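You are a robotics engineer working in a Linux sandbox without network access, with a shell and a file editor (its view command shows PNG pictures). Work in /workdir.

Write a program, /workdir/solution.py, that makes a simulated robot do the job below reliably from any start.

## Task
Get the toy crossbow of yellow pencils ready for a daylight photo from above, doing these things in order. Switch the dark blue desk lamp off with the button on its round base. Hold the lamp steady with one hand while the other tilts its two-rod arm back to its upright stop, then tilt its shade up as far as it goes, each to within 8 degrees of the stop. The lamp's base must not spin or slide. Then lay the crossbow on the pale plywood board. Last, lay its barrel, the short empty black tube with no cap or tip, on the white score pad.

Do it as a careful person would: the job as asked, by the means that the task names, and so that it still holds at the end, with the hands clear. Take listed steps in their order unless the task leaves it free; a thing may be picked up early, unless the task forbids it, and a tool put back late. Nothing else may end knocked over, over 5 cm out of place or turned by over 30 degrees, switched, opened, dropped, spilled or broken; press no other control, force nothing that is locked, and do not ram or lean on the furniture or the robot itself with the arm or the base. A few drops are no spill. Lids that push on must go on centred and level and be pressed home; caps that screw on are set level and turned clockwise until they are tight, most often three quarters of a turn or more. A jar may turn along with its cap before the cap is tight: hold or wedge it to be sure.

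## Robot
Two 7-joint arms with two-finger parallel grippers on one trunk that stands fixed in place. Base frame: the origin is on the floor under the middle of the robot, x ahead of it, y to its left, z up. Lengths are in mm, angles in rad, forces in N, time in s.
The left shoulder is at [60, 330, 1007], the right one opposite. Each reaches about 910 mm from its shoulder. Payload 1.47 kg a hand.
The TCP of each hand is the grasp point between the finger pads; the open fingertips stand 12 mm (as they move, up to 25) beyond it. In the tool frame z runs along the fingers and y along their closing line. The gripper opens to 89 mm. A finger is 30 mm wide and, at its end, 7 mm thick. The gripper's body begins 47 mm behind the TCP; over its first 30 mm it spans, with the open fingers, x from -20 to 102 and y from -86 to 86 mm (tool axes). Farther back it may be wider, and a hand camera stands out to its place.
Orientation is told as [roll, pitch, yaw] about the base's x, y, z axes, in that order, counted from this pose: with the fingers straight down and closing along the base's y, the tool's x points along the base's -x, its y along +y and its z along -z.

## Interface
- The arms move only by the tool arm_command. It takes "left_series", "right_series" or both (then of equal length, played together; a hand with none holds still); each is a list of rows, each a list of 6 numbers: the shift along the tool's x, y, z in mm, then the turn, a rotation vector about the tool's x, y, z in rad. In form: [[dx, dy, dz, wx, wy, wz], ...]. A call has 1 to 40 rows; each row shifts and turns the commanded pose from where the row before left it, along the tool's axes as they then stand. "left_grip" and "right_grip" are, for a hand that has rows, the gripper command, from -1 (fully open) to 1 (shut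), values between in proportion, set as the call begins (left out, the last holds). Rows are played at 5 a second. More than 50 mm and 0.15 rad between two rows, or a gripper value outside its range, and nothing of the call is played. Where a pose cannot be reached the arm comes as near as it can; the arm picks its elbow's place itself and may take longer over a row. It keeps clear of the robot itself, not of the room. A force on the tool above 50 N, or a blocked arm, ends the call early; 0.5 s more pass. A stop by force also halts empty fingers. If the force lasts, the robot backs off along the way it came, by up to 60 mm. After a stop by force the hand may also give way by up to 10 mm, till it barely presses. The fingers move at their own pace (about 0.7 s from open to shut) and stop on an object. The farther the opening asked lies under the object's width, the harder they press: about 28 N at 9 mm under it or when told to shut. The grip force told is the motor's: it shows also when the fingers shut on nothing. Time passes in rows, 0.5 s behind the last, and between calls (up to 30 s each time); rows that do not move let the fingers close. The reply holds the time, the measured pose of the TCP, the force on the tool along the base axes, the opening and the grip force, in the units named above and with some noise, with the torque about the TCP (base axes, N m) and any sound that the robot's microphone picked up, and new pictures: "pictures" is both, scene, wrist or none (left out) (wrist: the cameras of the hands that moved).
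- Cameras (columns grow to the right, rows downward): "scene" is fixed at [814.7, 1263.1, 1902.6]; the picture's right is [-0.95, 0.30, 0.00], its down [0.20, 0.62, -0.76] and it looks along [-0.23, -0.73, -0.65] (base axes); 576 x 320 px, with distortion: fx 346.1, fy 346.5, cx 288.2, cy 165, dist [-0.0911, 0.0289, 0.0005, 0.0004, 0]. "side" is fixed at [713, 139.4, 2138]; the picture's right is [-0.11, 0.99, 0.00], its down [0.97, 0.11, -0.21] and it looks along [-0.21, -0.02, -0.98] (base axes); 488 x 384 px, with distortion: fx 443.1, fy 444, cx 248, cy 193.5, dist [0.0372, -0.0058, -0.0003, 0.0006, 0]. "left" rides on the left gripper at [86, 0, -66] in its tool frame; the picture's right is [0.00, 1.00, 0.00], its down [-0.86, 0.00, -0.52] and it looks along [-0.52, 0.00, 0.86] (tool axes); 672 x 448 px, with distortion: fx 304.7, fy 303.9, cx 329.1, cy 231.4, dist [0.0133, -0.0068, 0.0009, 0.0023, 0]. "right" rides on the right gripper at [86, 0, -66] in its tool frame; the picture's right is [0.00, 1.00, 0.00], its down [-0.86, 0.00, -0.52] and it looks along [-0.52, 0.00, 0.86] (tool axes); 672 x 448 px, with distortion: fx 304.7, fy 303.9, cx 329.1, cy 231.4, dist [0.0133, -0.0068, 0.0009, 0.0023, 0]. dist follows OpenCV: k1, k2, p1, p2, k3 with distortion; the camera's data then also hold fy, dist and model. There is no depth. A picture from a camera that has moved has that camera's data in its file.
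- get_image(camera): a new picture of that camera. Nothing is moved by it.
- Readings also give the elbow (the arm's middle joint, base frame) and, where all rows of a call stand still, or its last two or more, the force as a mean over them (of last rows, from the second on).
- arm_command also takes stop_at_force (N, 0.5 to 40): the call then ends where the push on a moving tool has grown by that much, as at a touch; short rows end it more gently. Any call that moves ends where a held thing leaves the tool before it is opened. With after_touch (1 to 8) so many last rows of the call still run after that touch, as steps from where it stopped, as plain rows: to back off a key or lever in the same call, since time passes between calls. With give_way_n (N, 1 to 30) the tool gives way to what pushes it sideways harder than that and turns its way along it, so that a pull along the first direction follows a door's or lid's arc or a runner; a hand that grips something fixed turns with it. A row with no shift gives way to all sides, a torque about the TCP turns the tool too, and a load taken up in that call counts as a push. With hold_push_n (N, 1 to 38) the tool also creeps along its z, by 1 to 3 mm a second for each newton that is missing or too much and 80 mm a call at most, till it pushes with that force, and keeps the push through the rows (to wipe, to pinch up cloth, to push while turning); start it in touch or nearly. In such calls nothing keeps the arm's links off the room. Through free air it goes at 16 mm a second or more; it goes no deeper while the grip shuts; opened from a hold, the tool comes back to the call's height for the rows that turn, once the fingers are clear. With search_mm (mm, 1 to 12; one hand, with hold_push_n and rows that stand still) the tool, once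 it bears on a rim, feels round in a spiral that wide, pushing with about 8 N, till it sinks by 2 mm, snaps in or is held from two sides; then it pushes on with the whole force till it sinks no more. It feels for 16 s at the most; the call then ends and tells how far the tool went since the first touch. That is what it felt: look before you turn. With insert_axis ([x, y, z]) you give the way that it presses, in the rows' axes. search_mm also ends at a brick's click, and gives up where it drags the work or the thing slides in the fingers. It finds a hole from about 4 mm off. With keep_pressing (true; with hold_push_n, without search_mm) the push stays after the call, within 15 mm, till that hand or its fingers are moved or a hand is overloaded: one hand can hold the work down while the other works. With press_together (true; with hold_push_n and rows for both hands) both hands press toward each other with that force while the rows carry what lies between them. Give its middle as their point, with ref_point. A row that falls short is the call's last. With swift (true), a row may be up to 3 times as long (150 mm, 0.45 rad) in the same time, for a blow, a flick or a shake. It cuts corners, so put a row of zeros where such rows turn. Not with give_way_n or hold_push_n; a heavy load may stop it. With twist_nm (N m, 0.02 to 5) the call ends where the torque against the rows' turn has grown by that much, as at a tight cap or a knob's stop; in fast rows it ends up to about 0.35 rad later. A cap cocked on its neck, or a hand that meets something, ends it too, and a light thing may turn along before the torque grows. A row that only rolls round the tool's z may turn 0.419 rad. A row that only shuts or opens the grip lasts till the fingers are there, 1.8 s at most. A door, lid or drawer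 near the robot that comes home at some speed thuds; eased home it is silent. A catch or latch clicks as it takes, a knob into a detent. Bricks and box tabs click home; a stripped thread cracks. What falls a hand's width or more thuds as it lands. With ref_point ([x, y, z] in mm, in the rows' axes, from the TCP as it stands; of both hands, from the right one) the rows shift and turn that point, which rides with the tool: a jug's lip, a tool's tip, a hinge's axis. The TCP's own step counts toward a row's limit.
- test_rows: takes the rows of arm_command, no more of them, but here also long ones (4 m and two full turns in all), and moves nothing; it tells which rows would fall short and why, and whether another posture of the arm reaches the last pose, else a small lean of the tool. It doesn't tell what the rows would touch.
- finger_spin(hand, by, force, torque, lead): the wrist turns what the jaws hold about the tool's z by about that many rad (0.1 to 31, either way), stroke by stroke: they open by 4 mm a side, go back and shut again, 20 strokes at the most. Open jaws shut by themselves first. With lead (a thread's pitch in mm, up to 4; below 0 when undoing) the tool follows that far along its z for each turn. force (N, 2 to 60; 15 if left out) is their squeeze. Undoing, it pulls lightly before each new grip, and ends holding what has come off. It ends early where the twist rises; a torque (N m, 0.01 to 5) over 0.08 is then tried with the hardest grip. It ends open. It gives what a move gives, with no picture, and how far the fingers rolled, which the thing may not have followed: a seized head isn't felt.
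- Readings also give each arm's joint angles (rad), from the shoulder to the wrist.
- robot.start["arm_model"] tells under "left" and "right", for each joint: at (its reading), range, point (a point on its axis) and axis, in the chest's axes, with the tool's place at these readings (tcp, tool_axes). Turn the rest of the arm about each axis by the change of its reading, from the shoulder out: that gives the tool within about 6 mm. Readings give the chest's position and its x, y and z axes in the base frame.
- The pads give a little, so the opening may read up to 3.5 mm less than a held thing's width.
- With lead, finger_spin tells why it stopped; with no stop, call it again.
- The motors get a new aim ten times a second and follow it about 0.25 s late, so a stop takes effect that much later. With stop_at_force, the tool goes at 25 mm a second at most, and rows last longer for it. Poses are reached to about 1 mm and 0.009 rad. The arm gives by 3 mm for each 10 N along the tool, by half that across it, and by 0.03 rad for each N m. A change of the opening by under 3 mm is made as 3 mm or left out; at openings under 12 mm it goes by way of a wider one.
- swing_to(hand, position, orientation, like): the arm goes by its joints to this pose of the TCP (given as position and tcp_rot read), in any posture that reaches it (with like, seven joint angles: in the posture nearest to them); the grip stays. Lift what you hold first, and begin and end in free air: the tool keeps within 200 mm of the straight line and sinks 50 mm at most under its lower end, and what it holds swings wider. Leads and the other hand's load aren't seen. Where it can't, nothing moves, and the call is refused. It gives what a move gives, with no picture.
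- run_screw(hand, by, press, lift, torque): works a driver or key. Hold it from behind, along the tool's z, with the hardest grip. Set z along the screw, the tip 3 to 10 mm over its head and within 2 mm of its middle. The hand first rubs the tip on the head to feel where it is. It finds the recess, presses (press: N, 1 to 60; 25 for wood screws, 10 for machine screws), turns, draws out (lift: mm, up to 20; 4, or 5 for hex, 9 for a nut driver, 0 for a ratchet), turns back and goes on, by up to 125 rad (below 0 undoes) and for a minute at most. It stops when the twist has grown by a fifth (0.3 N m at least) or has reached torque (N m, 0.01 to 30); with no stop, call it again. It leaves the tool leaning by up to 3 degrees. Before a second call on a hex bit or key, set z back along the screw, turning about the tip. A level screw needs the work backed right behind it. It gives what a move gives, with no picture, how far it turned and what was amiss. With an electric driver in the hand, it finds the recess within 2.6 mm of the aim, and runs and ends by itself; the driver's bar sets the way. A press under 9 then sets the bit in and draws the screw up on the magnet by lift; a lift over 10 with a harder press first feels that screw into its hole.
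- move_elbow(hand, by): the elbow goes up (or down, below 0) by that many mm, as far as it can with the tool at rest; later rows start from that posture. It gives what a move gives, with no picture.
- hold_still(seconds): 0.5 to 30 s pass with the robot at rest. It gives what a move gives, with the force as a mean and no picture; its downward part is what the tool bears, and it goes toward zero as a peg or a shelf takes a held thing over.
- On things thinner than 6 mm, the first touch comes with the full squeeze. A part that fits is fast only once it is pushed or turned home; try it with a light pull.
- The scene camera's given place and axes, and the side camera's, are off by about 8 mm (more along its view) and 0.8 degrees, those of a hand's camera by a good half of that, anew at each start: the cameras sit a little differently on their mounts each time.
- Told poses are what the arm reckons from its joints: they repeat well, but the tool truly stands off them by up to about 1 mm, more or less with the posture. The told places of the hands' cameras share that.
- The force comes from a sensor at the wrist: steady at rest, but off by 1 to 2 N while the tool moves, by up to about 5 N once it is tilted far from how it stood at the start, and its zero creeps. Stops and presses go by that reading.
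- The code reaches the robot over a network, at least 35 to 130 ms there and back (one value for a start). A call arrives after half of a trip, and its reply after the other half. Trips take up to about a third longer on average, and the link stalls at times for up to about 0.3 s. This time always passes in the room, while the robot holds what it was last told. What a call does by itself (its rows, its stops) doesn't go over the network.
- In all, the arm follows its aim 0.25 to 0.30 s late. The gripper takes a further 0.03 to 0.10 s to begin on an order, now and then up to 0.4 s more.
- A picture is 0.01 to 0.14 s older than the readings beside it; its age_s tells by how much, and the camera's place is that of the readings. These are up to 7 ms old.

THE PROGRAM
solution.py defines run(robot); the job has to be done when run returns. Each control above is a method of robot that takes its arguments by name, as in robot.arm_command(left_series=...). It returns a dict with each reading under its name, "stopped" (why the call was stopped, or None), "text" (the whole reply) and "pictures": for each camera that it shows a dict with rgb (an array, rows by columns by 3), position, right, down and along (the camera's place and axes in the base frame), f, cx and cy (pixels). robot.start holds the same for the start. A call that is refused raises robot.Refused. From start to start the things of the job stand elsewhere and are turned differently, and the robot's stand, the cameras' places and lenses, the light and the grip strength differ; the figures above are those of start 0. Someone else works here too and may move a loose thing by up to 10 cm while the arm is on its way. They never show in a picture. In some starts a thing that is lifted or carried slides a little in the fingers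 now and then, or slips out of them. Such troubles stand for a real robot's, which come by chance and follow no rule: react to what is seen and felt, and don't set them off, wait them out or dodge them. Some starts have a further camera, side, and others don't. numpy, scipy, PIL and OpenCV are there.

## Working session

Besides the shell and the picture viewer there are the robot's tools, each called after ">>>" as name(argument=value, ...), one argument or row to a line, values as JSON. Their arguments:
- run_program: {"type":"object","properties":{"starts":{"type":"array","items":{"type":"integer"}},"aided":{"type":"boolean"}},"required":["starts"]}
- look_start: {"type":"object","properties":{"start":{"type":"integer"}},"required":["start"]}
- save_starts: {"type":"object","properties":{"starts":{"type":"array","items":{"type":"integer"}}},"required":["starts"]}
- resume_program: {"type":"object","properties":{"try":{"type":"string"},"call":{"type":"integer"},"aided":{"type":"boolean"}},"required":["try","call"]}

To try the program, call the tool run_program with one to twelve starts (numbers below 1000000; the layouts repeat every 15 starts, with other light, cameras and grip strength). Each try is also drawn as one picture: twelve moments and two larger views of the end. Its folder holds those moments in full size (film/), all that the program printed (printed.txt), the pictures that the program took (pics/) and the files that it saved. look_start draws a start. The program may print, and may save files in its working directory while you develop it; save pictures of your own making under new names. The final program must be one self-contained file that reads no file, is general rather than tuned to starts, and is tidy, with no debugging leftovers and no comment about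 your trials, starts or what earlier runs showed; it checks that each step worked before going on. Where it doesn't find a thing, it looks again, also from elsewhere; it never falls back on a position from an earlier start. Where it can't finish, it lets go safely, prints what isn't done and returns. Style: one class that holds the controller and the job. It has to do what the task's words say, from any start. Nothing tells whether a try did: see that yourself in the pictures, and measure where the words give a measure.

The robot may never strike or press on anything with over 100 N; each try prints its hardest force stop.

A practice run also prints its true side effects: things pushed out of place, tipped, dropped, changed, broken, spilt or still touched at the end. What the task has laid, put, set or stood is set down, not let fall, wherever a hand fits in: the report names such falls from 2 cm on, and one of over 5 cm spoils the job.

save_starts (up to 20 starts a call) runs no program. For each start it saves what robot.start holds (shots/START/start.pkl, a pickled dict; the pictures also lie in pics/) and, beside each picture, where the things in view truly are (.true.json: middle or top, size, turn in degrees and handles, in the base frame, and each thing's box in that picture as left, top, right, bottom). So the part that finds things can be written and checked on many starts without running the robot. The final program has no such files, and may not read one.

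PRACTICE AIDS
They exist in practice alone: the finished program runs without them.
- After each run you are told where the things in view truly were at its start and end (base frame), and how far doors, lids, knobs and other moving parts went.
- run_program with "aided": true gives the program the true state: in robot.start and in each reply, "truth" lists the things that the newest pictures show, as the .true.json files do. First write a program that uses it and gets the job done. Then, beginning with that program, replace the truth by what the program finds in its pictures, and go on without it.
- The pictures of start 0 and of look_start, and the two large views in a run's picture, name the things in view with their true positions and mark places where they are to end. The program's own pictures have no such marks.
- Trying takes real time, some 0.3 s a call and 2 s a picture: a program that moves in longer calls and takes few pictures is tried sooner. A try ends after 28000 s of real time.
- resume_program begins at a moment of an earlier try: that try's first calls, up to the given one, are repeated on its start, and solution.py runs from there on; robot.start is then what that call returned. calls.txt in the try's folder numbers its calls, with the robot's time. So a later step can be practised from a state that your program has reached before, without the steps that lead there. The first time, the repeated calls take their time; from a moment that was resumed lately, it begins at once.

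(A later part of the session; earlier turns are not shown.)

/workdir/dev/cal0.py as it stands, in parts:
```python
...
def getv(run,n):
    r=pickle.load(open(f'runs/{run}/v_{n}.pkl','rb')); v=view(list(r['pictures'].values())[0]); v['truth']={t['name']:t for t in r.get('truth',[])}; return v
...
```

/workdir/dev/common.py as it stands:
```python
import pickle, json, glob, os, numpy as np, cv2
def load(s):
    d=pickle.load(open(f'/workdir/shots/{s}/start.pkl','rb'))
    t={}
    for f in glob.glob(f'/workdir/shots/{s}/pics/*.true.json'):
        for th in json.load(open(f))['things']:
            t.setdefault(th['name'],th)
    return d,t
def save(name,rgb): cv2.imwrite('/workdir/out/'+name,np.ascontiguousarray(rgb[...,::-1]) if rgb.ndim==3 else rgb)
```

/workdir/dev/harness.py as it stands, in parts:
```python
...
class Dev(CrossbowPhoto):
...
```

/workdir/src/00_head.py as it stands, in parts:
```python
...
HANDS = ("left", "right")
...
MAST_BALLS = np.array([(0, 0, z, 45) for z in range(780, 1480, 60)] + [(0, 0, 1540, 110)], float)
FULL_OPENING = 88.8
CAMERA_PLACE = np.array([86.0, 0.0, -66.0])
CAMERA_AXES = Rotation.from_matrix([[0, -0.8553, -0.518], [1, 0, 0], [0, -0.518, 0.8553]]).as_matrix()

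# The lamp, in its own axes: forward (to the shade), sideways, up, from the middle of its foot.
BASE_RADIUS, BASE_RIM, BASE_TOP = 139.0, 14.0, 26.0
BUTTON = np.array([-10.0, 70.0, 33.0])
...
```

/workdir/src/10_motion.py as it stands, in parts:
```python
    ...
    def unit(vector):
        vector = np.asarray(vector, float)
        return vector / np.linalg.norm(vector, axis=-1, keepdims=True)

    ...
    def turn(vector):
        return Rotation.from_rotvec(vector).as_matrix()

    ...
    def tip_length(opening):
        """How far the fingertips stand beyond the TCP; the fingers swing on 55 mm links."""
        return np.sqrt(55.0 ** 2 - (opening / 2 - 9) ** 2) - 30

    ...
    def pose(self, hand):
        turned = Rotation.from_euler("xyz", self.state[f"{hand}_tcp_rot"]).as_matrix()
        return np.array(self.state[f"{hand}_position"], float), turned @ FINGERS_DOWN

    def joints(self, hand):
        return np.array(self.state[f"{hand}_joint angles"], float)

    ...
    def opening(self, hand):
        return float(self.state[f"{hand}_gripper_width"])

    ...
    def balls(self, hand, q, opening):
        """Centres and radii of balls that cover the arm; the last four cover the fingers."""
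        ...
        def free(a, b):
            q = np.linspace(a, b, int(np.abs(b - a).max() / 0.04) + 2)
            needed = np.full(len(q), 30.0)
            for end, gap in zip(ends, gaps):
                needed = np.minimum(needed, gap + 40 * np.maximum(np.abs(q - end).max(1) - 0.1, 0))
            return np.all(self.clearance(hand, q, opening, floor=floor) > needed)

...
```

View /workdir/start0/pics/000_left.png

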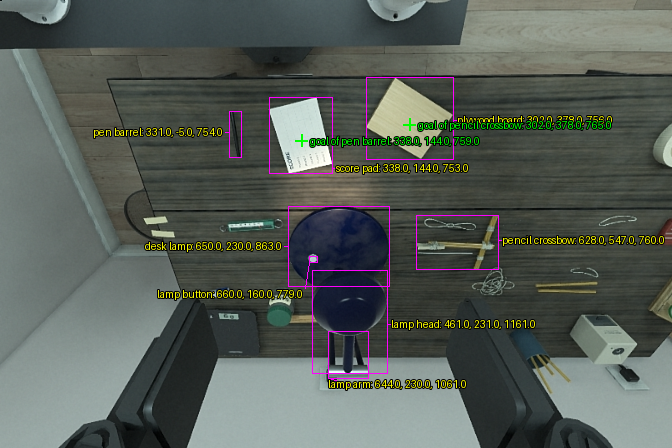

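View /workdir/start0/pics/000_side.png

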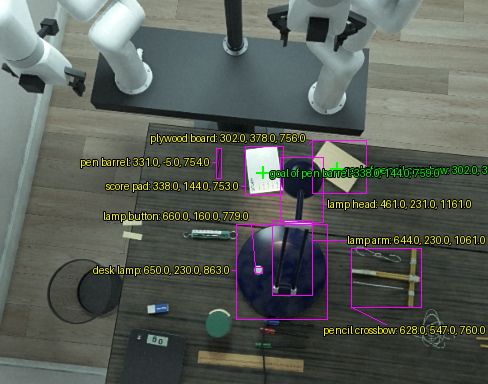

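```bash
cd /workdir && ls out runs/*/ && cat shots/0/pics/*side*.true.json | head -c 5000; cat runs/006_start0/printed.txt | head -120
```

```text
out:
a.png
b.png
high_a.png
high_b.png
mL.npy
mR.npy
scene.png
side.png

runs/002_start0/:
calls.txt
film
film.png
pics
printed.txt
solution.py
v_barrel.pkl
v_base.pkl
v_cross_near.pkl
v_cross_top.pkl
v_lamp_right.pkl
v_lamp_side_hi.pkl

runs/003_start0/:
calls.txt
film
film.png
pics
printed.txt
solution.py
v_base_r.pkl
v_cb_front.pkl
v_grip1.pkl
v_grip2.pkl
v_grip3.pkl
v_side_l.pkl
v_side_l2.pkl
v_side_r.pkl
v_under.pkl

runs/004_start0/:
calls.txt
film
film.png
pics
printed.txt
solution.py
v_l1.pkl
v_l2.pkl
v_l3.pkl
v_l4.pkl
v_l5.pkl
v_l6.pkl
v_r1.pkl
v_r3.pkl
v_r4.pkl
v_r5.pkl

runs/005_start0/:
calls.txt
film
film.png
pics
printed.txt
solution.py

runs/006_start0/:
calls.txt
film
film.png
pics
printed.txt
solution.py
v_button.pkl
v_button2.pkl
v_rod.pkl
v_shade.pkl
{"time_s": 0.0, "things": [{"name": "lamp button", "centre": [660.0, 160.0, 779.0], "handles": [[660.0, 160.0, 783.0]], "moves": "slides", "axis": [0.0, 0.0, -1.0], "now": -0.0, "shut_open": [0.0, 3.0], "box": [255, 267, 262, 273]}, {"name": "desk lamp", "centre": [650.0, 230.0, 863.0], "size": [278.0, 278.0, 226.0], "yaw": -90.0, "tilt": 0, "foot_top_z": [750.0, 976.0], "box": [236, 224, 327, 319]}, {"name": "lamp arm", "centre": [644.0, 230.0, 1061.0], "handles": [[616.0, 208.0, 1104.0]], "moves": "turns", "axis": [0.0, -1.0, 0.0], "pivot": [710.0, 230.0, 960.0], "now": 15.3, "shut_open": [-25.0, 35.0], "box": [272, 220, 312, 295]}, {"name": "lamp head", "centre": [461.0, 231.0, 1161.0], "handles": [[513.0, 230.0, 1160.0]], "moves": "turns", "axis": [0.0, -1.0, 0.0], "pivot": [568.0, 230.0, 1175.0], "now": 0.0, "shut_open": [-50.0, 25.0], "box": [280, 157, 323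, 222]}, {"name": "pencil crossbow", "centre": [628.0, 547.0, 760.0], "size": [206.0, 175.0, 20.0], "yaw": -90.0, "tilt": 0, "foot_top_z": [750.0, 770.0], "box": [351, 248, 421, 307]}, {"name": "plywood board", "centre": [302.0, 378.0, 756.0], "size": [150.0, 110.0, 12.0], "yaw": -119.0, "tilt": 0, "foot_top_z": [750.0, 762.0], "box": [312, 140, 366, 193]}, {"name": "pen barrel", "centre": [331.0, -5.0, 754.0], "size": [100.0, 9.0, 8.0], "yaw": 180.0, "tilt": 0, "foot_top_z": [750.0, 758.0], "box": [216, 148, 221, 178]}, {"name": "score pad", "centre": [338.0, 144.0, 753.0], "size": [148.0, 105.0, 6.0], "yaw": -167.0, "tilt": 0, "foot_top_z": [750.0, 756.0], "box": [245, 146, 283, 194]}]}True
True
True
touch [ 0.39  0.7  -2.71] [0.7 0.6 1.9] ['heard: click', "stopped in row 7 (right hand): the force on the tool changed by as much as was asked; the commanded pose now lies on the row's line, as far along as the tool got"]
   0 [ 0.69  0.8  -3.71] [ 0.39  0.7  -3.71] [0.4 0.3 2.5] []
   1 [ 0.59  0.5  -4.01] [ 0.39  0.7  -4.71] [0.1 0.  3.2] []
   2 [ 0.59  0.5  -4.11] [ 0.39  0.7  -5.71] [-0.3 -0.3  3.9] []
   3 [ 0.59  0.5  -4.21] [ 0.39  0.7  -6.71] [-0.8 -0.9  5. ] []
   4 [ 0.59  0.5  -4.31] [ 0.39  0.7  -7.71] [-1.7 -1.5  6.1] []
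   5 [ 0.59  0.6  -4.51] [ 0.39  0.7  -8.71] [-2.3 -2.1  7.1] []
   6 [ 0.69  0.6  -4.71] [ 0.39  0.7  -9.71] [-3.  -2.8  8.4] []
   7 [ 0.69  0.6  -4.71] [  0.39   0.7  -10.71] [-3.1 -2.7  8.6] []
   8 [ 0.79  0.7  -4.81] [  0.39   0.7  -11.71] [-3.6 -3.   9.4] []
   9 [ 1.19  1.1  -4.91] [  0.39   0.7  -12.71] [-2.8 -2.7 10. ] []
   10 [ 1.19  1.1  -5.01] [  0.39   0.7  -13.71] [-2.4 -2.4 10.3] []
   11 [ 1.29  1.1  -5.11] [  0.39   0.7  -14.71] [-2.9 -2.9 11.4] []
   12 [ 1.29  1.2  -5.31] [  0.39   0.7  -15.71] [-3.6 -3.5 12.5] []
   13 [ 1.49  1.3  -5.41] [  0.39   0.7  -16.71] [-4.1 -3.9 13.8] []
[]
True
touch [-0.2  -0.15  1.96] [-0.2  0.1  0.9] ["stopped in row 5 (right hand): the force on the tool changed by as much as was asked; the commanded pose now lies on the row's line, as far along as the tool got"]
hold [3.7  0.85 0.56] [-7.9 -9.7 27.9] ['right_still pressing with: 28']
True
before [0.  0.4 0. ]
grip [-2.2 -0.6 -0.2] 9.7 [-7.1 -8.3 27.4]
  lean 32.4 F [5.4  0.6  3.07] lag [ 1.55  0.8  -0.04] T [-0.12  0.21 -0.03] far [-7.  -7.9 27.2] [3.7  0.95 0.56] ['right_still pressing with: 28']
  lean 31.4 F [6.84 0.6  0.89] lag [ 2.48  0.5  -0.04] T [ 0.05  0.25 -0.11] far [-6.7 -8.  27.3] [3.7  0.95 0.56] ['right_still pressing with: 28']
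  lean 30.4 F [6.12 0.3  1.04] lag [ 1.71  0.8  -0.08] T [-0.04  0.28 -0.01] far [-6.7 -7.9 27.1] [3.7  0.95 0.56] ['right_still pressing with: 28']
  lean 29.4 F [7.06 0.2  2.14] lag [ 1.53  0.7  -0.05] T [ 0.03  0.16 -0.1 ] far [-6.7 -8.1 27. ] [3.7  0.95 0.56] ['right_still pressing with: 28']
  lean 28.4 F [7.21 0.4  2.65] lag [ 1.98  0.7  -0.3 ] T [-0.09  0.19  0.01] far [-6.5 -7.8 27.1] [3.7  0.95 0.56] ['right_still pressing with: 28']
  lean 25 F [6.67 0.3  1.79] lag [ 1.63  0.6  -0.15] T [-0.01  0.25 -0.13] far [-6.6 -7.8 27.2] [3.7  0.95 0.56] ['right_still pressing with: 28']
  lean 20 F [6.75 0.9  0.75] lag [ 1.84  0.9  -0.05] T [ 0.05  0.15 -0.1 ] far [-6.4 -7.9 27. ] [3.7  0.95 0.56] ['right_still pressing with: 28']
  lean 15 F [ 6.13  0.6  -0.84] lag [ 1.81  0.7  -0.15] T [ 0.07  0.2  -0.13] far [-6.8 -7.9 27.2] [3.7  0.95 0.56] ['right_still pressing with: 28']
  lean 10 F [ 5.54  0.5  -0.34] lag [1.21 0.6  0.12] T [ 0.07  0.19 -0.11] far [-6.7 -7.8 27.3] [3.7  0.95 0.56] ['right_still pressing with: 28']
  lean 5 F [ 5.24  0.6  -1.35] lag [0.77 0.6  0.07] T [ 0.02  0.14 -0.18] far [-6.6 -7.9 26.9] [3.7  0.95 0.56] ['right_still pressing with: 28']
  lean 0 F [ 5.3  0.4 -0.8] lag [0.58 0.6  0.2 ] T [ 0.    0.12 -0.15] far [-6.6 -7.9 27. ] [3.7  0.95 0.56] ['right_still pressing with: 28']
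  lean -4 F [ 5.32  0.2  -1.37] lag [1.5  0.8  0.11] T [-0.05  0.09 -0.11] far [-6.7 -7.9 27. ] [3.7  0.95 0.56] ['right_still pressing with: 28']
  lean -5 F [ 5.59  0.7  -1.49] lag [1.24 0.8  0.2 ] T [-0.09  0.03 -0.05] far [-6.3 -7.8 27.3] [3.7  0.95 0.56] ['right_still pressing with: 28']
  lean -6 F [ 5.42  0.3  -1.98] lag [ 1.54  0.8  -0.01] T [-0.04  0.11 -0.1 ] far [-6.7 -7.8 27.3] [3.7  0.95 0.56] ['right_still pressing with: 28']
  lean -7 F [ 5.18  0.5  -1.34] lag [1.88 0.8  0.13] T [-0.09  0.07 -0.12] far [-6.4 -7.9 27.2] [3.7  0.95 0.56] ['right_still pressing with: 28']
  lean -8 F [ 9.48 -0.   -2.95] lag [2.92 1.   0.22] T [-0.13  0.33 -0.09] far [-6.4 -7.8 27. ] [3.8  1.15 0.56] ['right_still pressing with: 28']
  lean -9 F [16.58 -1.3  -3.34] lag [ 4.77 -0.2   0.3 ] T [-0.06  0.64 -0.2 ] far [-1.6 -0.5 25.5] [3.9  4.85 0.46] ['right_still pressing with: 28']
  lean -10 F [ 9.57 -1.2  -3.31] lag [0. 0. 0.] T [ 0.02  0.41 -0.13] far [-2.1  1.  26.4] [4.   6.25 0.56] ['right_still pressing with: 28', 'stopped in row 3 (right hand): the held thing left the tool; the commanded pose is now the measured one']
  lean -11 F [19.29 -2.4  -2.94] lag [3.53 0.7  2.21] T [-0.19  0.86 -0.21] far [-1.9  1.7 29.2] [4.4  8.05 3.56] ['right_still pressing with: 28']
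  lean -12 F [19.34 -2.1  -2.78] lag [4.22 1.3  2.92] T [-0.11  0.91 -0.25] far [-1.4  2.2 29.7] [3.9  8.45 5.16] ['right_still pressing with: 28']
  lean -13 F [19.92 -1.7  -1.73] lag [4.13 1.5  3.74] T [-0.16  0.91 -0.22] far [-1.   2.3 29.6] [4.   8.55 6.46] ['right_still pressing with: 28']
   TRUTH [656.0, 234.0, 867.0] -92.0 2 arm -25.0 head 0.4
[-0.09 -2.7   0.92]
   TRUTH [652.0, 235.0, 863.0] -92.0 0 arm -25.0 head 0.5
True
touch [-0.94 -0.2   0.11] [ 0.9  -0.2  -0.64] ['right_still pressing with: 28', "stopped in row 5 (left hand): the force on the tool changed by as much as was asked; the commanded pose now lies on the row's line, as far along as the tool got"]
  bend 59.0 F [ 2.68 -1.1   3.11] lag [ 4.5  -0.4  -2.12] far [-1.1  2.6 27.3] [4.1  8.25 0.36] ['right_still pressing with: 28']
  bend 54.0 F [ 9.97 -1.5   0.29] lag [ 5.78 -0.2  -2.8 ] far [-1.1  2.7 27.1] [4.1  8.25 0.36] ['right_still pressing with: 28']
  bend 49.0 F [10.18 -0.6  -0.37] lag [ 5.25  0.3  -2.62] far [-1.   2.9 27.1] [4.1  8.25 0.36] ['right_still pressing with: 28']
  bend 44.0 F [10.17 -0.2  -1.34] lag [ 4.85  0.5  -2.75] far [-1.   2.7 27.1] [4.1  8.25 0.36] ['right_still pressing with: 28']
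  bend 39.0 F [10.1  -0.   -0.86] lag [ 4.47  1.   -2.69] far [-0.8  2.9 27.1] [4.1  8.25 0.36] ['right_still pressing with: 28']
  bend 34.0 F [ 8.82  0.3  -1.21] lag [ 3.38  1.4  -2.18] far [-1.1  3.  27.1] [4.1  8.25 0.36] ['right_still pressing with: 28']
  bend 29.0 F [ 9.02  1.   -2.27] lag [ 3.32  1.9  -2.05] far [-1.1  2.8 27.1] [4.1  8.25 0.36] ['right_still pressing with: 28']
  bend 24.0 F [ 8.98  1.4  -2.68] lag [ 3.27  2.1  -1.91] far [-1.   3.1 26.9] [4.1  8.25 0.36] ['right_still pressing with: 28']
  bend 19.0 F [ 9.08  1.5  -2.76] lag [ 3.19  2.6  -1.82] far [-1.1  2.9 27. ] [4.1  8.25 0.36] ['right_still pressing with: 28']
  bend 16.0 F [ 8.45  2.3  -2.8 ] lag [ 2.8   2.8  -1.34] far [-0.9  3.  26.9] [4.1  8.25 0.36] ['right_still pressing with: 28']
  bend 14.5 F [ 7.92  2.   -3.38] lag [ 3.15  2.7  -1.54] far [-0.7  3.2 27.2] [4.1  8.25 0.36] ['right_still pressing with: 28']
  bend 13.0 F [ 8.46  1.3  -2.92] lag [ 2.8   3.1  -1.44] far [-0.7  2.8 26.9] [4.1  8.25 0.36] ['right_still pressing with: 28']
  bend 11.5 F [ 7.27  1.6  -3.03] lag [ 2.9   3.   -1.41] far [-1.2  2.9 27.1] [4.1  8.25 0.36] ['right_still pressing with: 28']
  bend 10.0 F [ 8.41  2.   -3.65] lag [ 2.95  3.4  -1.5 ] far [-0.9  2.9 26.9] [4.1  8.25 0.36] ['right_still pressing with: 28']
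  bend 8.5 F [10.21  1.5  -3.92] lag [ 3.81  3.3  -1.28] far [-1.   2.9 26.9] [4.1  8.15 0.36] ['right_still pressing with: 28']
  bend 7.0 F [12.71  1.9  -5.28] lag [ 4.52  3.4  -1.71] far [-1.1  1.7 27.8] [4.5  7.35 1.16] ['right_still pressing with: 28']
  bend 5.5 F [13.15  1.5  -6.42] lag [ 4.24  3.   -2.07] far [-1.8  0.7 29.5] [4.6  7.25 2.36] ['right_still pressing with: 28']
  bend 4.0 F [13.19  1.1  -6.38] lag [ 4.    2.7  -2.06] far [-2.3  0.8 29.4] [4.5  7.25 3.36] ['right_still pressing with: 28']
  bend 2.5 F [13.1   1.1  -7.03] lag [ 4.58  2.2  -2.22] far [-2.7  0.2 29.6] [4.7  7.25 4.46] ['right_still pressing with: 28']
  bend 1.0 F [13.15  0.9  -6.99] lag [ 4.69  2.   -2.26] far [-3.   0.5 29.8] [4.8  7.35 5.46] ['right_still pressing with: 28']
   TRUTH [655.0, 234.0, 866.0] -92.0 2 arm -25.0 head -50.0
[ 0.9   1.75 30.86] []
   TRUTH [652.0, 233.0, 863.0] -91.0 0 arm -25.0 head -50.0
```

```bash
cd /workdir && cat > dev/ls.py <<'E'
import sys; sys.path.insert(0,'dev')
from common import *
for s in range(15):
    d,t=load(s)
    f=lambda n:'%s(%4d,%4d,%4d)'%(n[:3] if n!='pencil crossbow' else 'cb',t[n]['centre'][0],t[n]['centre'][1],t[n]['yaw']) if n in t else n+' ?'
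    print(s,f('desk lamp'),f('pencil crossbow'),f('plywood board'),f('score pad'),f('pen barrel'),t['lamp arm']['now'],t['lamp head']['now'],list(d['pictures']),np.round(d['left_position']),np.round(d['right_position']),np.round(d['chest position']))
E
python3 dev/ls.py
python3 - <<'E'
import sys; sys.path.insert(0,'dev')
from cal0 import *
ims=[getv('002_start0',n)['rgb'] for n in('cross_top','cross_near','barrel','base')]
save('a.png',np.vstack([np.hstack(ims[:2]),np.hstack(ims[2:])]))
E
```

```text
0 des( 650, 230, -90) cb( 628, 547, -90) ply( 302, 378,-119) sco( 338, 144,-167) pen( 331,  -5, 180) 15.3 0.0 ['scene', 'right', 'left', 'side'] [ 246.  205. 1383.] [ 327. -330. 1230.] [  -0.   -0. 1007.]
1 des( 650, 330, -90) cb( 628, 647, -90) ply( 391, 586, -22) sco( 300, 395, 132) pen( 342,  38, -59) 15.3 0.0 ['scene', 'right', 'left', 'side'] [ 222.  230. 1382.] [ 327. -330. 1229.] [  -0.    0. 1007.]
2 des( 664, 278, -89) cb( 678, 547, -90) ply( 370, 405, 150) sco( 325, -16,  64) pen( 544,  51, -88) 15.2 0.0 ['scene', 'right', 'left', 'side'] [ 246.  206. 1383.] [ 327. -330. 1229.] [   0.    0. 1007.]
3 des( 650, 330, -90) cb( 628, 647, -90) ply( 401, 695, 102) sco( 394, 465,-117) pen( 486, 113,-150) 15.3 0.0 ['scene', 'right', 'left', 'side'] [ 177.  267. 1383.] [ 327. -330. 1229.] [   0.   -0. 1007.]
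4 des( 700, 280, -90) cb( 678, 597, -90) ply( 353, 601, -46) sco( 351, 210, -43) pen( 414, -43, 120) 15.3 0.0 ['scene', 'right', 'left', 'side'] [ 218.  235. 1383.] [ 327. -330. 1230.] [   0.   -0. 1007.]
5 des( 700, 180, -90) cb( 678, 497, -90) ply( 372, 602,  22) sco( 428, 247,-127) pen( 517,-146,  87) 15.3 0.0 ['scene', 'right', 'left', 'side'] [ 221.  232. 1383.] [ 327. -330. 1229.] [  -0.    0. 1007.]
6 des( 650, 130, -90) cb( 628, 447, -90) ply( 342, 439, -92) sco( 333,  67, 141) pen( 425,-304,-150) 15.3 0.0 ['scene', 'right', 'left', 'side'] [ 265.  180. 1383.] [ 327. -330. 1230.] [   0.    0. 1007.]
7 des( 700, 280, -90) cb( 678, 597, -90) ply( 463, 614, -64) sco( 328, 208, -96) pen( 390,  39, 124) 15.3 0.0 ['scene', 'right', 'left', 'side'] [ 224.  230. 1382.] [ 327. -330. 1229.] [   0.    0. 1007.]
8 des( 650,-270, -90) cb( 628,  47, -90) ply( 385,  45,  85) sco( 305,-276, 114) pen( 331,-600, -97) 15.3 0.0 ['scene', 'right', 'left', 'side'] [ 327.  330. 1229.] [ 240. -212. 1382.] [   0.   -0. 1007.]
9 des( 650, 330, -90) cb( 628, 647, -90) ply( 383, 641, -13) sco( 327, 390,  14) pen( 370,-118, 171) 15.3 0.0 ['scene', 'right', 'left', 'side'] [ 196.  253. 1383.] [ 327. -330. 1230.] [  -0.    0. 1007.]
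10 des( 700, 180, -90) cb( 678, 497, -90) ply( 383, 516,-124) sco( 349, 180,  60) pen( 279,-241, -95) 15.3 0.0 ['scene', 'right', 'left', 'side'] [ 242.  210. 1383.] [ 327. -330. 1230.] [   0.    0. 1007.]
11 des( 650, 230, -90) cb( 628, 547, -90) ply( 380, 551,-111) sco( 295, 165, 123) pen( 348, -59,  53) 15.3 0.0 ['scene', 'right', 'left', 'side'] [ 213.  239. 1382.] [ 327. -331. 1230.] [  -0.    0. 1007.]
12 des( 650, 230, -90) cb( 628, 547, -90) ply( 286, 557,  64) sco( 342, 271,  76) pen( 307,   3, 145) 15.3 0.0 ['scene', 'right', 'left', 'side'] [ 220.  232. 1383.] [ 327. -329. 1229.] [   0.    0. 1007.]
13 des( 650, 130, -90) cb( 628, 447, -90) ply( 336, 393, -58) sco( 397, 132,  29) pen( 286, -72, -59) 15.3 0.0 ['scene', 'right', 'left', 'side'] [ 258.  190. 1382.] [ 327. -331. 1229.] [   0.    0. 1007.]
14 des( 650, 230, -90) cb( 628, 547, -90) ply( 390, 531, 114) sco( 386, 235, 179) pen( 429,-160, 102) 15.3 0.0 ['scene', 'right', 'left', 'side'] [ 225.  228. 1383.] [ 327. -331. 1230.] [   0.   -0. 1007.]
```

View /workdir/out/a.png

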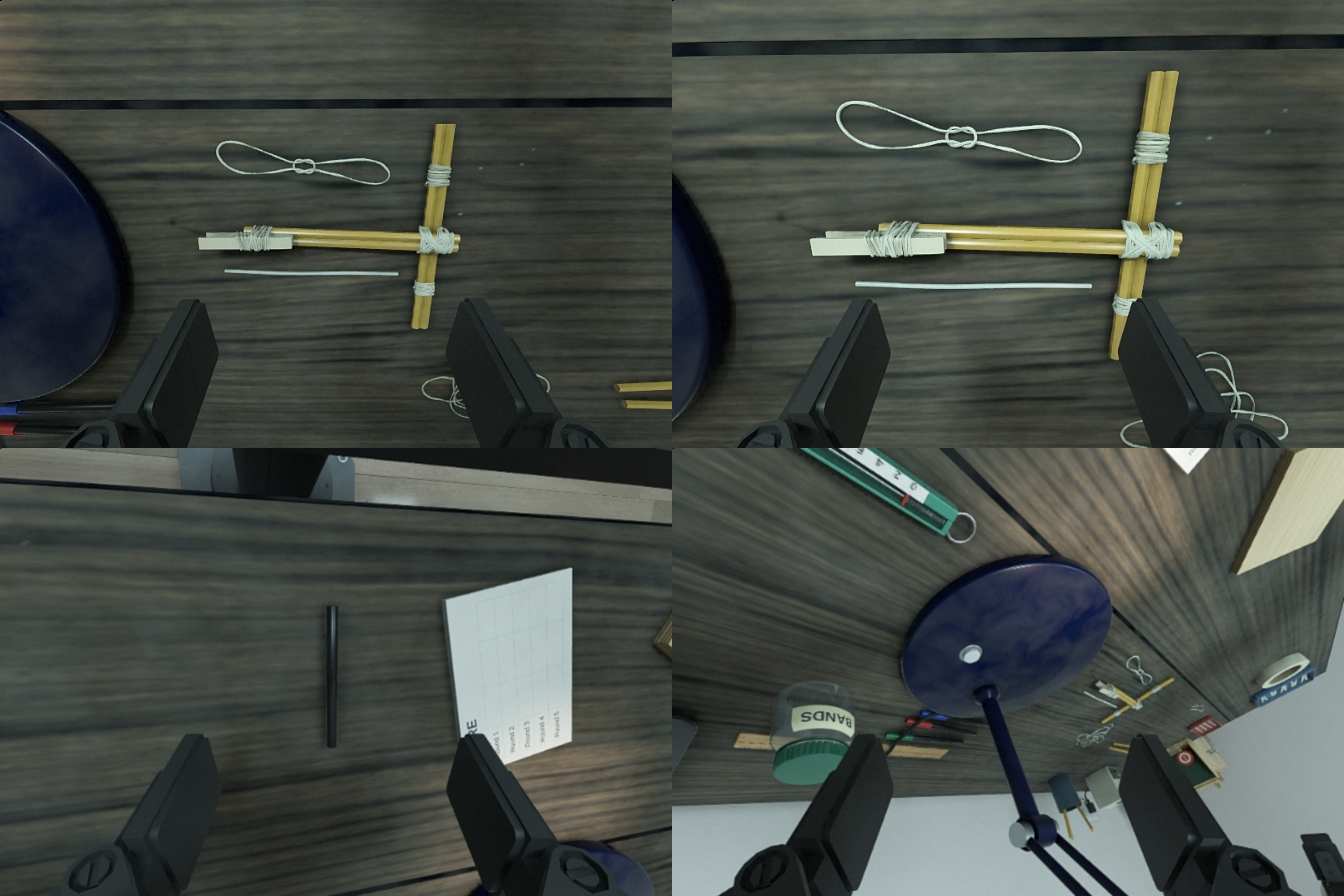

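```bash
cd /workdir && cat > src/20_sight.py <<'E'

    # ------------------------------------------------------------------ pictures

    def read_view(self, camera, picture):
        """A picture with its camera's data, the pixels that the robot leaves free, and its tones."""
        view = SimpleNamespace(
            camera=camera, rgb=np.array(picture["rgb"], np.uint8), position=np.array(picture["position"], float),
            axes=Rotation.from_matrix(np.column_stack([picture[key] for key in ("right", "down", "along")])).as_matrix(),
            lens=np.array([[picture["f"], 0, picture["cx"]], [0, picture.get("fy", picture["f"]), picture["cy"]], [0, 0, 1]]),
            dist=np.array(picture.get("dist", np.zeros(5)), float))
        view.free = ~self.robot_shadow(view)
        view.tones = self.tones(view)
        return view

    def look(self, camera):
        return self.read_view(camera, self.robot.get_image(camera=camera)["pictures"][camera])

    def eye(self, view):
        """Place and axes of a view's camera, corrected for how it sits on its mount."""
        mount = self.mount.get(view.camera, np.zeros(6))
        return view.position + view.axes @ mount[:3], view.axes @ self.turn(mount[3:])

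    def project(self, view, points):
        """Pixels of points; those behind the camera or far to its side land outside the picture."""
        origin, axes = self.eye(view)
        x, y, depth = np.moveaxis((points - origin) @ axes, -1, 0)
        depth = np.maximum(depth, np.hypot(x, y) / 1.9 + 1e-6)
        x, y = x / depth, y / depth
        k1, k2, p1, p2, k3 = view.dist
        r2 = x * x + y * y
        gain = 1 + r2 * (k1 + r2 * (k2 + r2 * k3))
        bent = np.stack([x * gain + 2 * p1 * x * y + p2 * (r2 + 2 * x * x),
                         y * gain + 2 * p2 * x * y + p1 * (r2 + 2 * y * y)], -1)
        return bent * np.diag(view.lens)[:2] + view.lens[:2, 2]

    @staticmethod
    def rays(view, pixels):
        flat = cv2.undistortPoints(np.array(pixels, float).reshape(-1, 1, 2), view.lens, view.dist).reshape(-1, 2)
        return np.column_stack([flat, np.ones(len(flat))])

    def land(self, view, rays, height):
        """Where a view's rays meet the level plane that lies so high above the desk."""
        origin, axes = self.eye(view)
        ways = rays @ axes.T
        return origin + ways * ((self.desk + height - origin[2]) / np.minimum(ways[:, 2], -0.02))[:, None]

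    def shadow(self, view, bodies):
        """Pixels covered by convex bodies, each given by points on it."""
        covered = np.zeros(view.rgb.shape[:2], np.uint8)
        origin, axes = self.eye(view)
        for points in bodies:
            points = points[(points - origin) @ axes[:, 2] > 5]
            if len(points) > 2:
                cv2.fillConvexPoly(covered, cv2.convexHull(np.round(self.project(view, points)).astype(np.int32)), 1)
        return covered > 0

    def robot_shadow(self, view):
        corners = self.unit([corner for corner in product((-1, 0, 1), repeat=3) if any(corner)])
        bodies = [ball[:3] + corners * ball[3] for ball in MAST_BALLS]
        for hand in HANDS:
            centres, radii = self.balls(hand, self.joints(hand)[None], self.opening(hand))
            shown = 10 if hand == view.camera else len(radii)
            bodies += [centre + corners * (radius + 8) for centre, radius in zip(centres[0], radii[:shown])]
        if view.camera in HANDS:
            place, tool = self.pose(view.camera)
            half, tip = self.opening(view.camera) / 2, self.tip_length(self.opening(view.camera))
            for side, piece in product((-1, 1), FINGER_PIECES):
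                bodies.append(place + np.array([(x * wide, side * (half + y), tip + z)
                                                for wide, y, z in piece for x in (-1, 1)]) @ tool.T)
        return self.shadow(view, bodies)

    def tones(self, view):
        """Lightness, blueness and redness of each pixel against the desk, as logarithms of ratios."""
        level = np.log(cv2.GaussianBlur(view.rgb.astype(np.float32), (0, 0), 0.6) + 12)
        red, green, blue = np.moveaxis(level, -1, 0)
        tones = np.dstack([(red + 2 * green + blue) / 4, blue - (red + green) / 2, red - green])
        rows, columns = (index * 8 for index in np.nonzero(view.free[::8, ::8]))
        spots = self.land(view, self.rays(view, np.column_stack([columns, rows])), 0)
        on_desk = np.all((spots[:, :2] > WORK_AREA[0] + 60) & (spots[:, :2] < WORK_AREA[1]), 1)
        samples = tones[rows, columns][on_desk if on_desk.sum() > 100 else slice(None)]
        plain = samples[np.abs(samples[:, 1]) < 0.25]
        return tones - np.median(plain if len(plain) > 50 else samples, 0)

    def sample(self, view, image, points, free=None):
        """An image's values at the places of points (rows by columns by 3), and which of them are seen."""
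        pixels = self.project(view, points).astype(np.float32)
        seen = cv2.remap((view.free if free is None else free).astype(np.uint8), pixels, None, cv2.INTER_NEAREST) > 0
        return cv2.remap(image, pixels, None, cv2.INTER_LINEAR, borderMode=cv2.BORDER_REPLICATE), seen

    def grid(self, low, high, cell, height):
        """Points of a level map; x grows with its rows and y with its columns."""
        x, y = np.meshgrid(np.arange(low[0], high[0], cell), np.arange(low[1], high[1], cell), indexing="ij")
        return np.dstack([x, y, np.full(x.shape, self.desk + height)])
E
python3 - <<'E'
import re
p='/workdir/src/00_head.py'; s=open(p).read()
s=s.replace('''FULL_OPENING = 88.8
''','''FULL_OPENING = 88.8
# Corners of a finger as its own camera sees it: half its width, outward from its pad, back from its tip.
FINGER_PIECES = ([(19, -4, 4), (19, 10, 4), (19, -4, -60), (19, 20, -40), (19, 24, -60)],
                 [(19, -4, -48), (19, 24, -44), (19, 56, -62), (19, 60, -100), (19, -30, -100)])
WORK_AREA = np.array([(180.0, -900.0), (900.0, 900.0)])
''')
open(p,'w').write(s)
E
cat > dev/off.py <<'E'
import sys; sys.path.insert(0,'/workdir/dev')
from common import *
import time
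exec(''.join(open(f).read() for f in sorted(glob.glob('/workdir/src/[0-8]*.py'))+['/workdir/dev/harness.py']))
class Fake:
    def __init__(s,d): s.start=d
def ctl(s):
    d,t=load(s); return Dev(Fake(d)),d,t
def tile(ims,n):
    h=max(i.shape[0] for i in ims); w=max(i.shape[1] for i in ims)
    ims=[np.pad(i if i.ndim==3 else np.dstack([i]*3),((0,h-i.shape[0]),(0,w-i.shape[1]),(0,0))) for i in ims]
    while len(ims)%n: ims.append(np.zeros_like(ims[0]))
    return np.vstack([np.hstack(ims[i:i+n]) for i in range(0,len(ims),n)]).astype(np.uint8)
def outline(rgb,mask,col=(255,0,0)):
    o=rgb.copy(); e=mask^ndimage.binary_erosion(mask,border_value=1); o[e]=col; return o
def g8(a,lo,hi): return (np.clip((np.nan_to_num(a)-lo)/(hi-lo),0,1)*255).astype(np.uint8)
def pk(c,run,n):
    r=pickle.load(open(f'/workdir/runs/{run}/v_{n}.pkl','rb')); cam,p=list(r['pictures'].items())[0]
    if 'state' in r: c.state={**c.robot.start,**r['state']}
    v=c.read_view(cam,p); v.truth={t['name']:t for t in r.get('truth',[])}; return v
E
python3 - <<'E'
import sys; sys.path.insert(0,'/workdir/dev')
from off import *
c,d,t=ctl(0)
vs=[c.read_view(k,p) for k,p in d['pictures'].items()]
vs+=[pk(c,'006_start0',n) for n in('button','rod')]
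save('a.png',tile([outline(v.rgb,~v.free) for v in vs],2))
E
```

```text
(no output)
```

View /workdir/out/a.png

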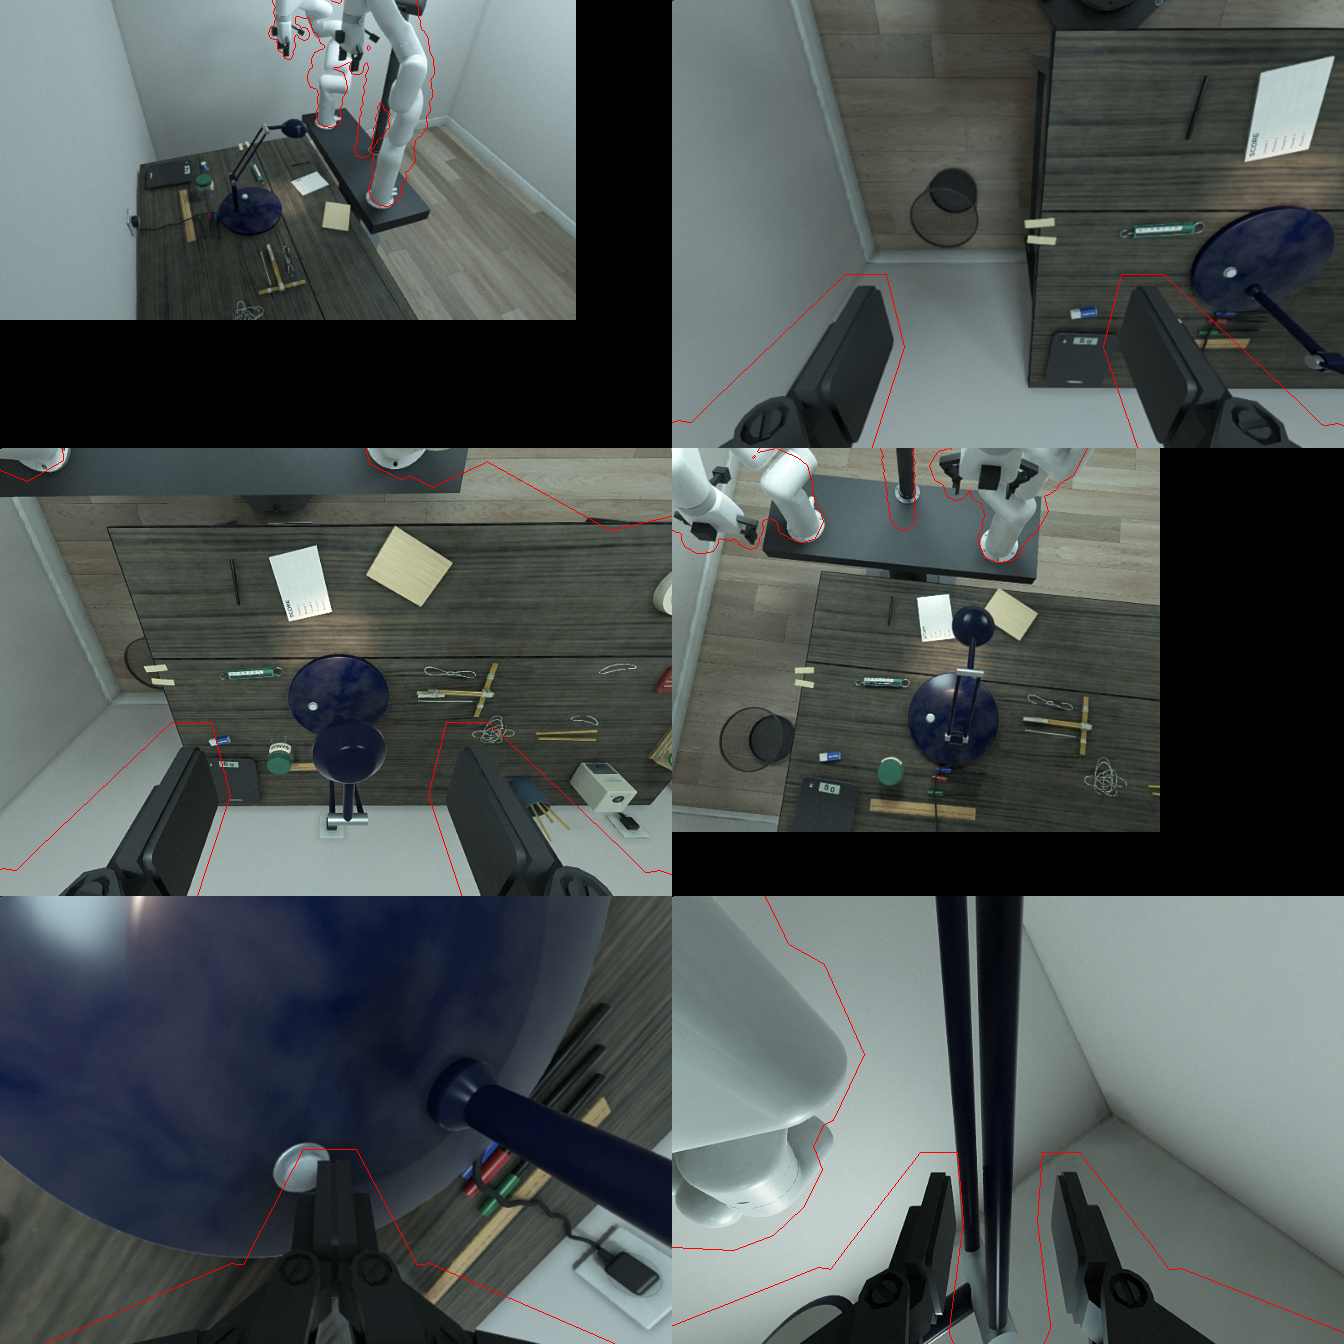

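```bash
cd /workdir && python3 - <<'E'
import sys; sys.path.insert(0,'/workdir/dev')
from off import *
c,d,t=ctl(0)
V={k:c.read_view(k,p) for k,p in d['pictures'].items()}
def tri(obs):
    A=np.zeros((3,3)); b=np.zeros(3)
    for k,px in obs:
        v=V[k]; r=c.unit(c.rays(v,[px])[0]@v.axes.T); P=np.eye(3)-np.outer(r,r); A+=P; b+=P@v.position
    return np.linalg.solve(A,b)
print(tri([('scene',(380,153)),('side',(235,49))]))
for z in(800,):
  print(c.land(V['side'],c.rays(V['side'],[(235,49),(92,104),(362,133)]),z-750))
ims=[]
for s in range(15):
    c,d,t=ctl(s); g=c.grid((180,-800),(1000,900),8,14); row=[]
    for k in('scene','left','right'):
        v=c.read_view(k,d['pictures'][k]); m,seen=c.sample(v,v.tones,g)
        row.append(g8(m[...,1]*seen-(~seen)*0.1,-0.5,0.7))
        if k!='scene' and d[k+'_position'][2]>1300: row.append(g8(m[...,0],-1.2,1.2)); 
    ims.append(np.hstack(row))
save('a.png',tile(ims,2))
E
```

```text
[-109.12    3.13  726.51]
[[ -60.46    9.5   800.  ]
 [ 184.66 -424.57  800.  ]
 [ 185.85  444.67  800.  ]]
```

View /workdir/out/a.png

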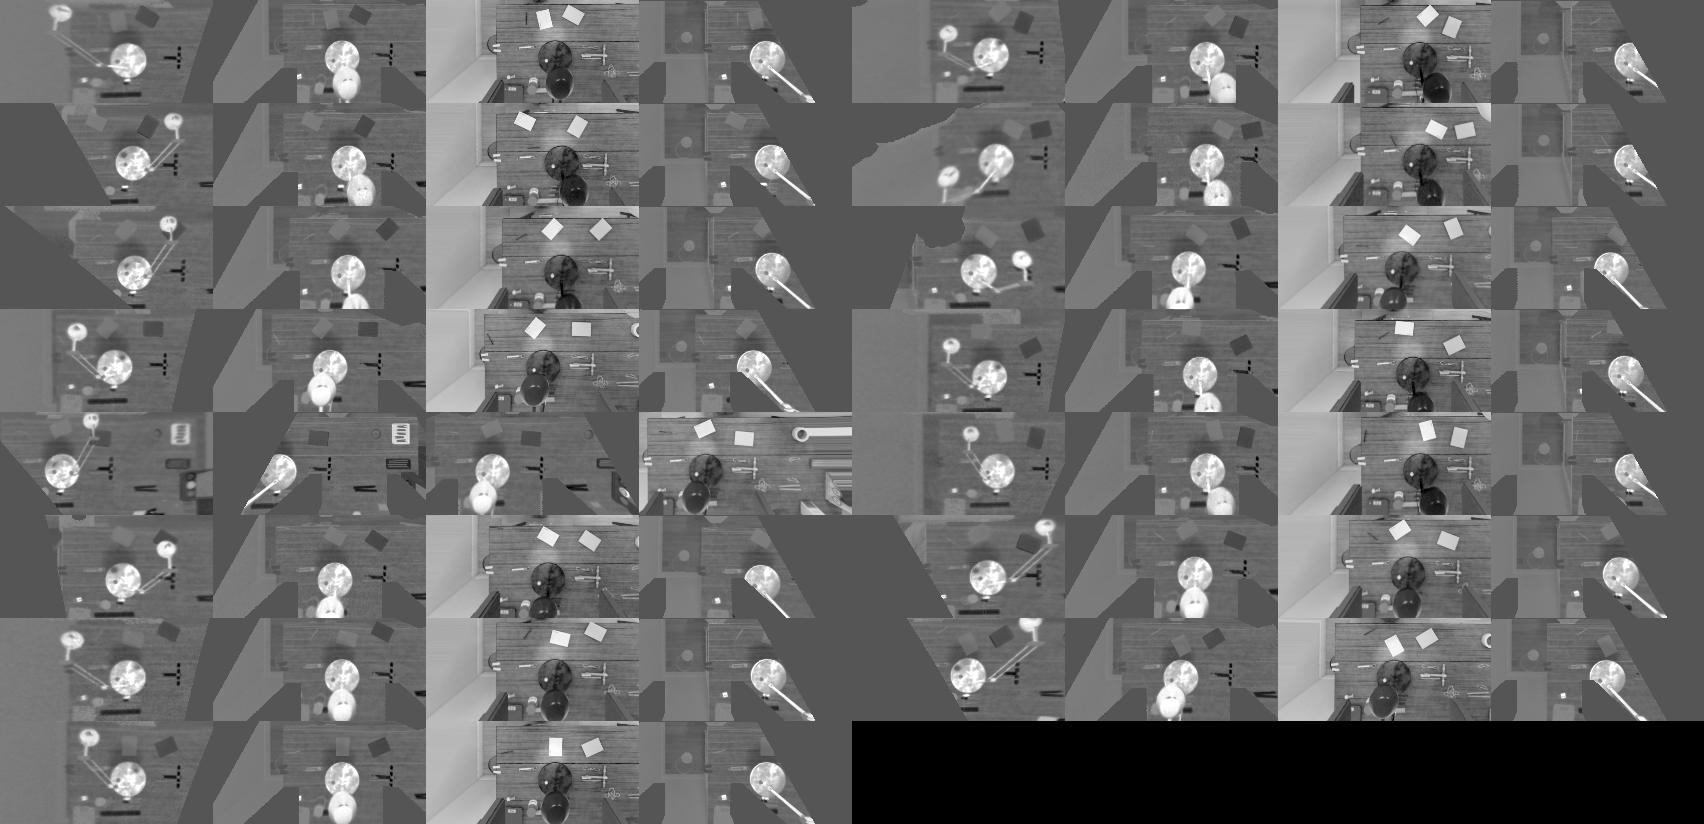

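```bash
cd /workdir && python3 - <<'E'
import sys; sys.path.insert(0,'/workdir/dev')
from off import *
c,d,t=ctl(8)
save('a.png',tile([cv2.resize(p['rgb'],None,fx=1.3,fy=1.3) for p in d['pictures'].values()],2))
E
```

```text
(no output)
```

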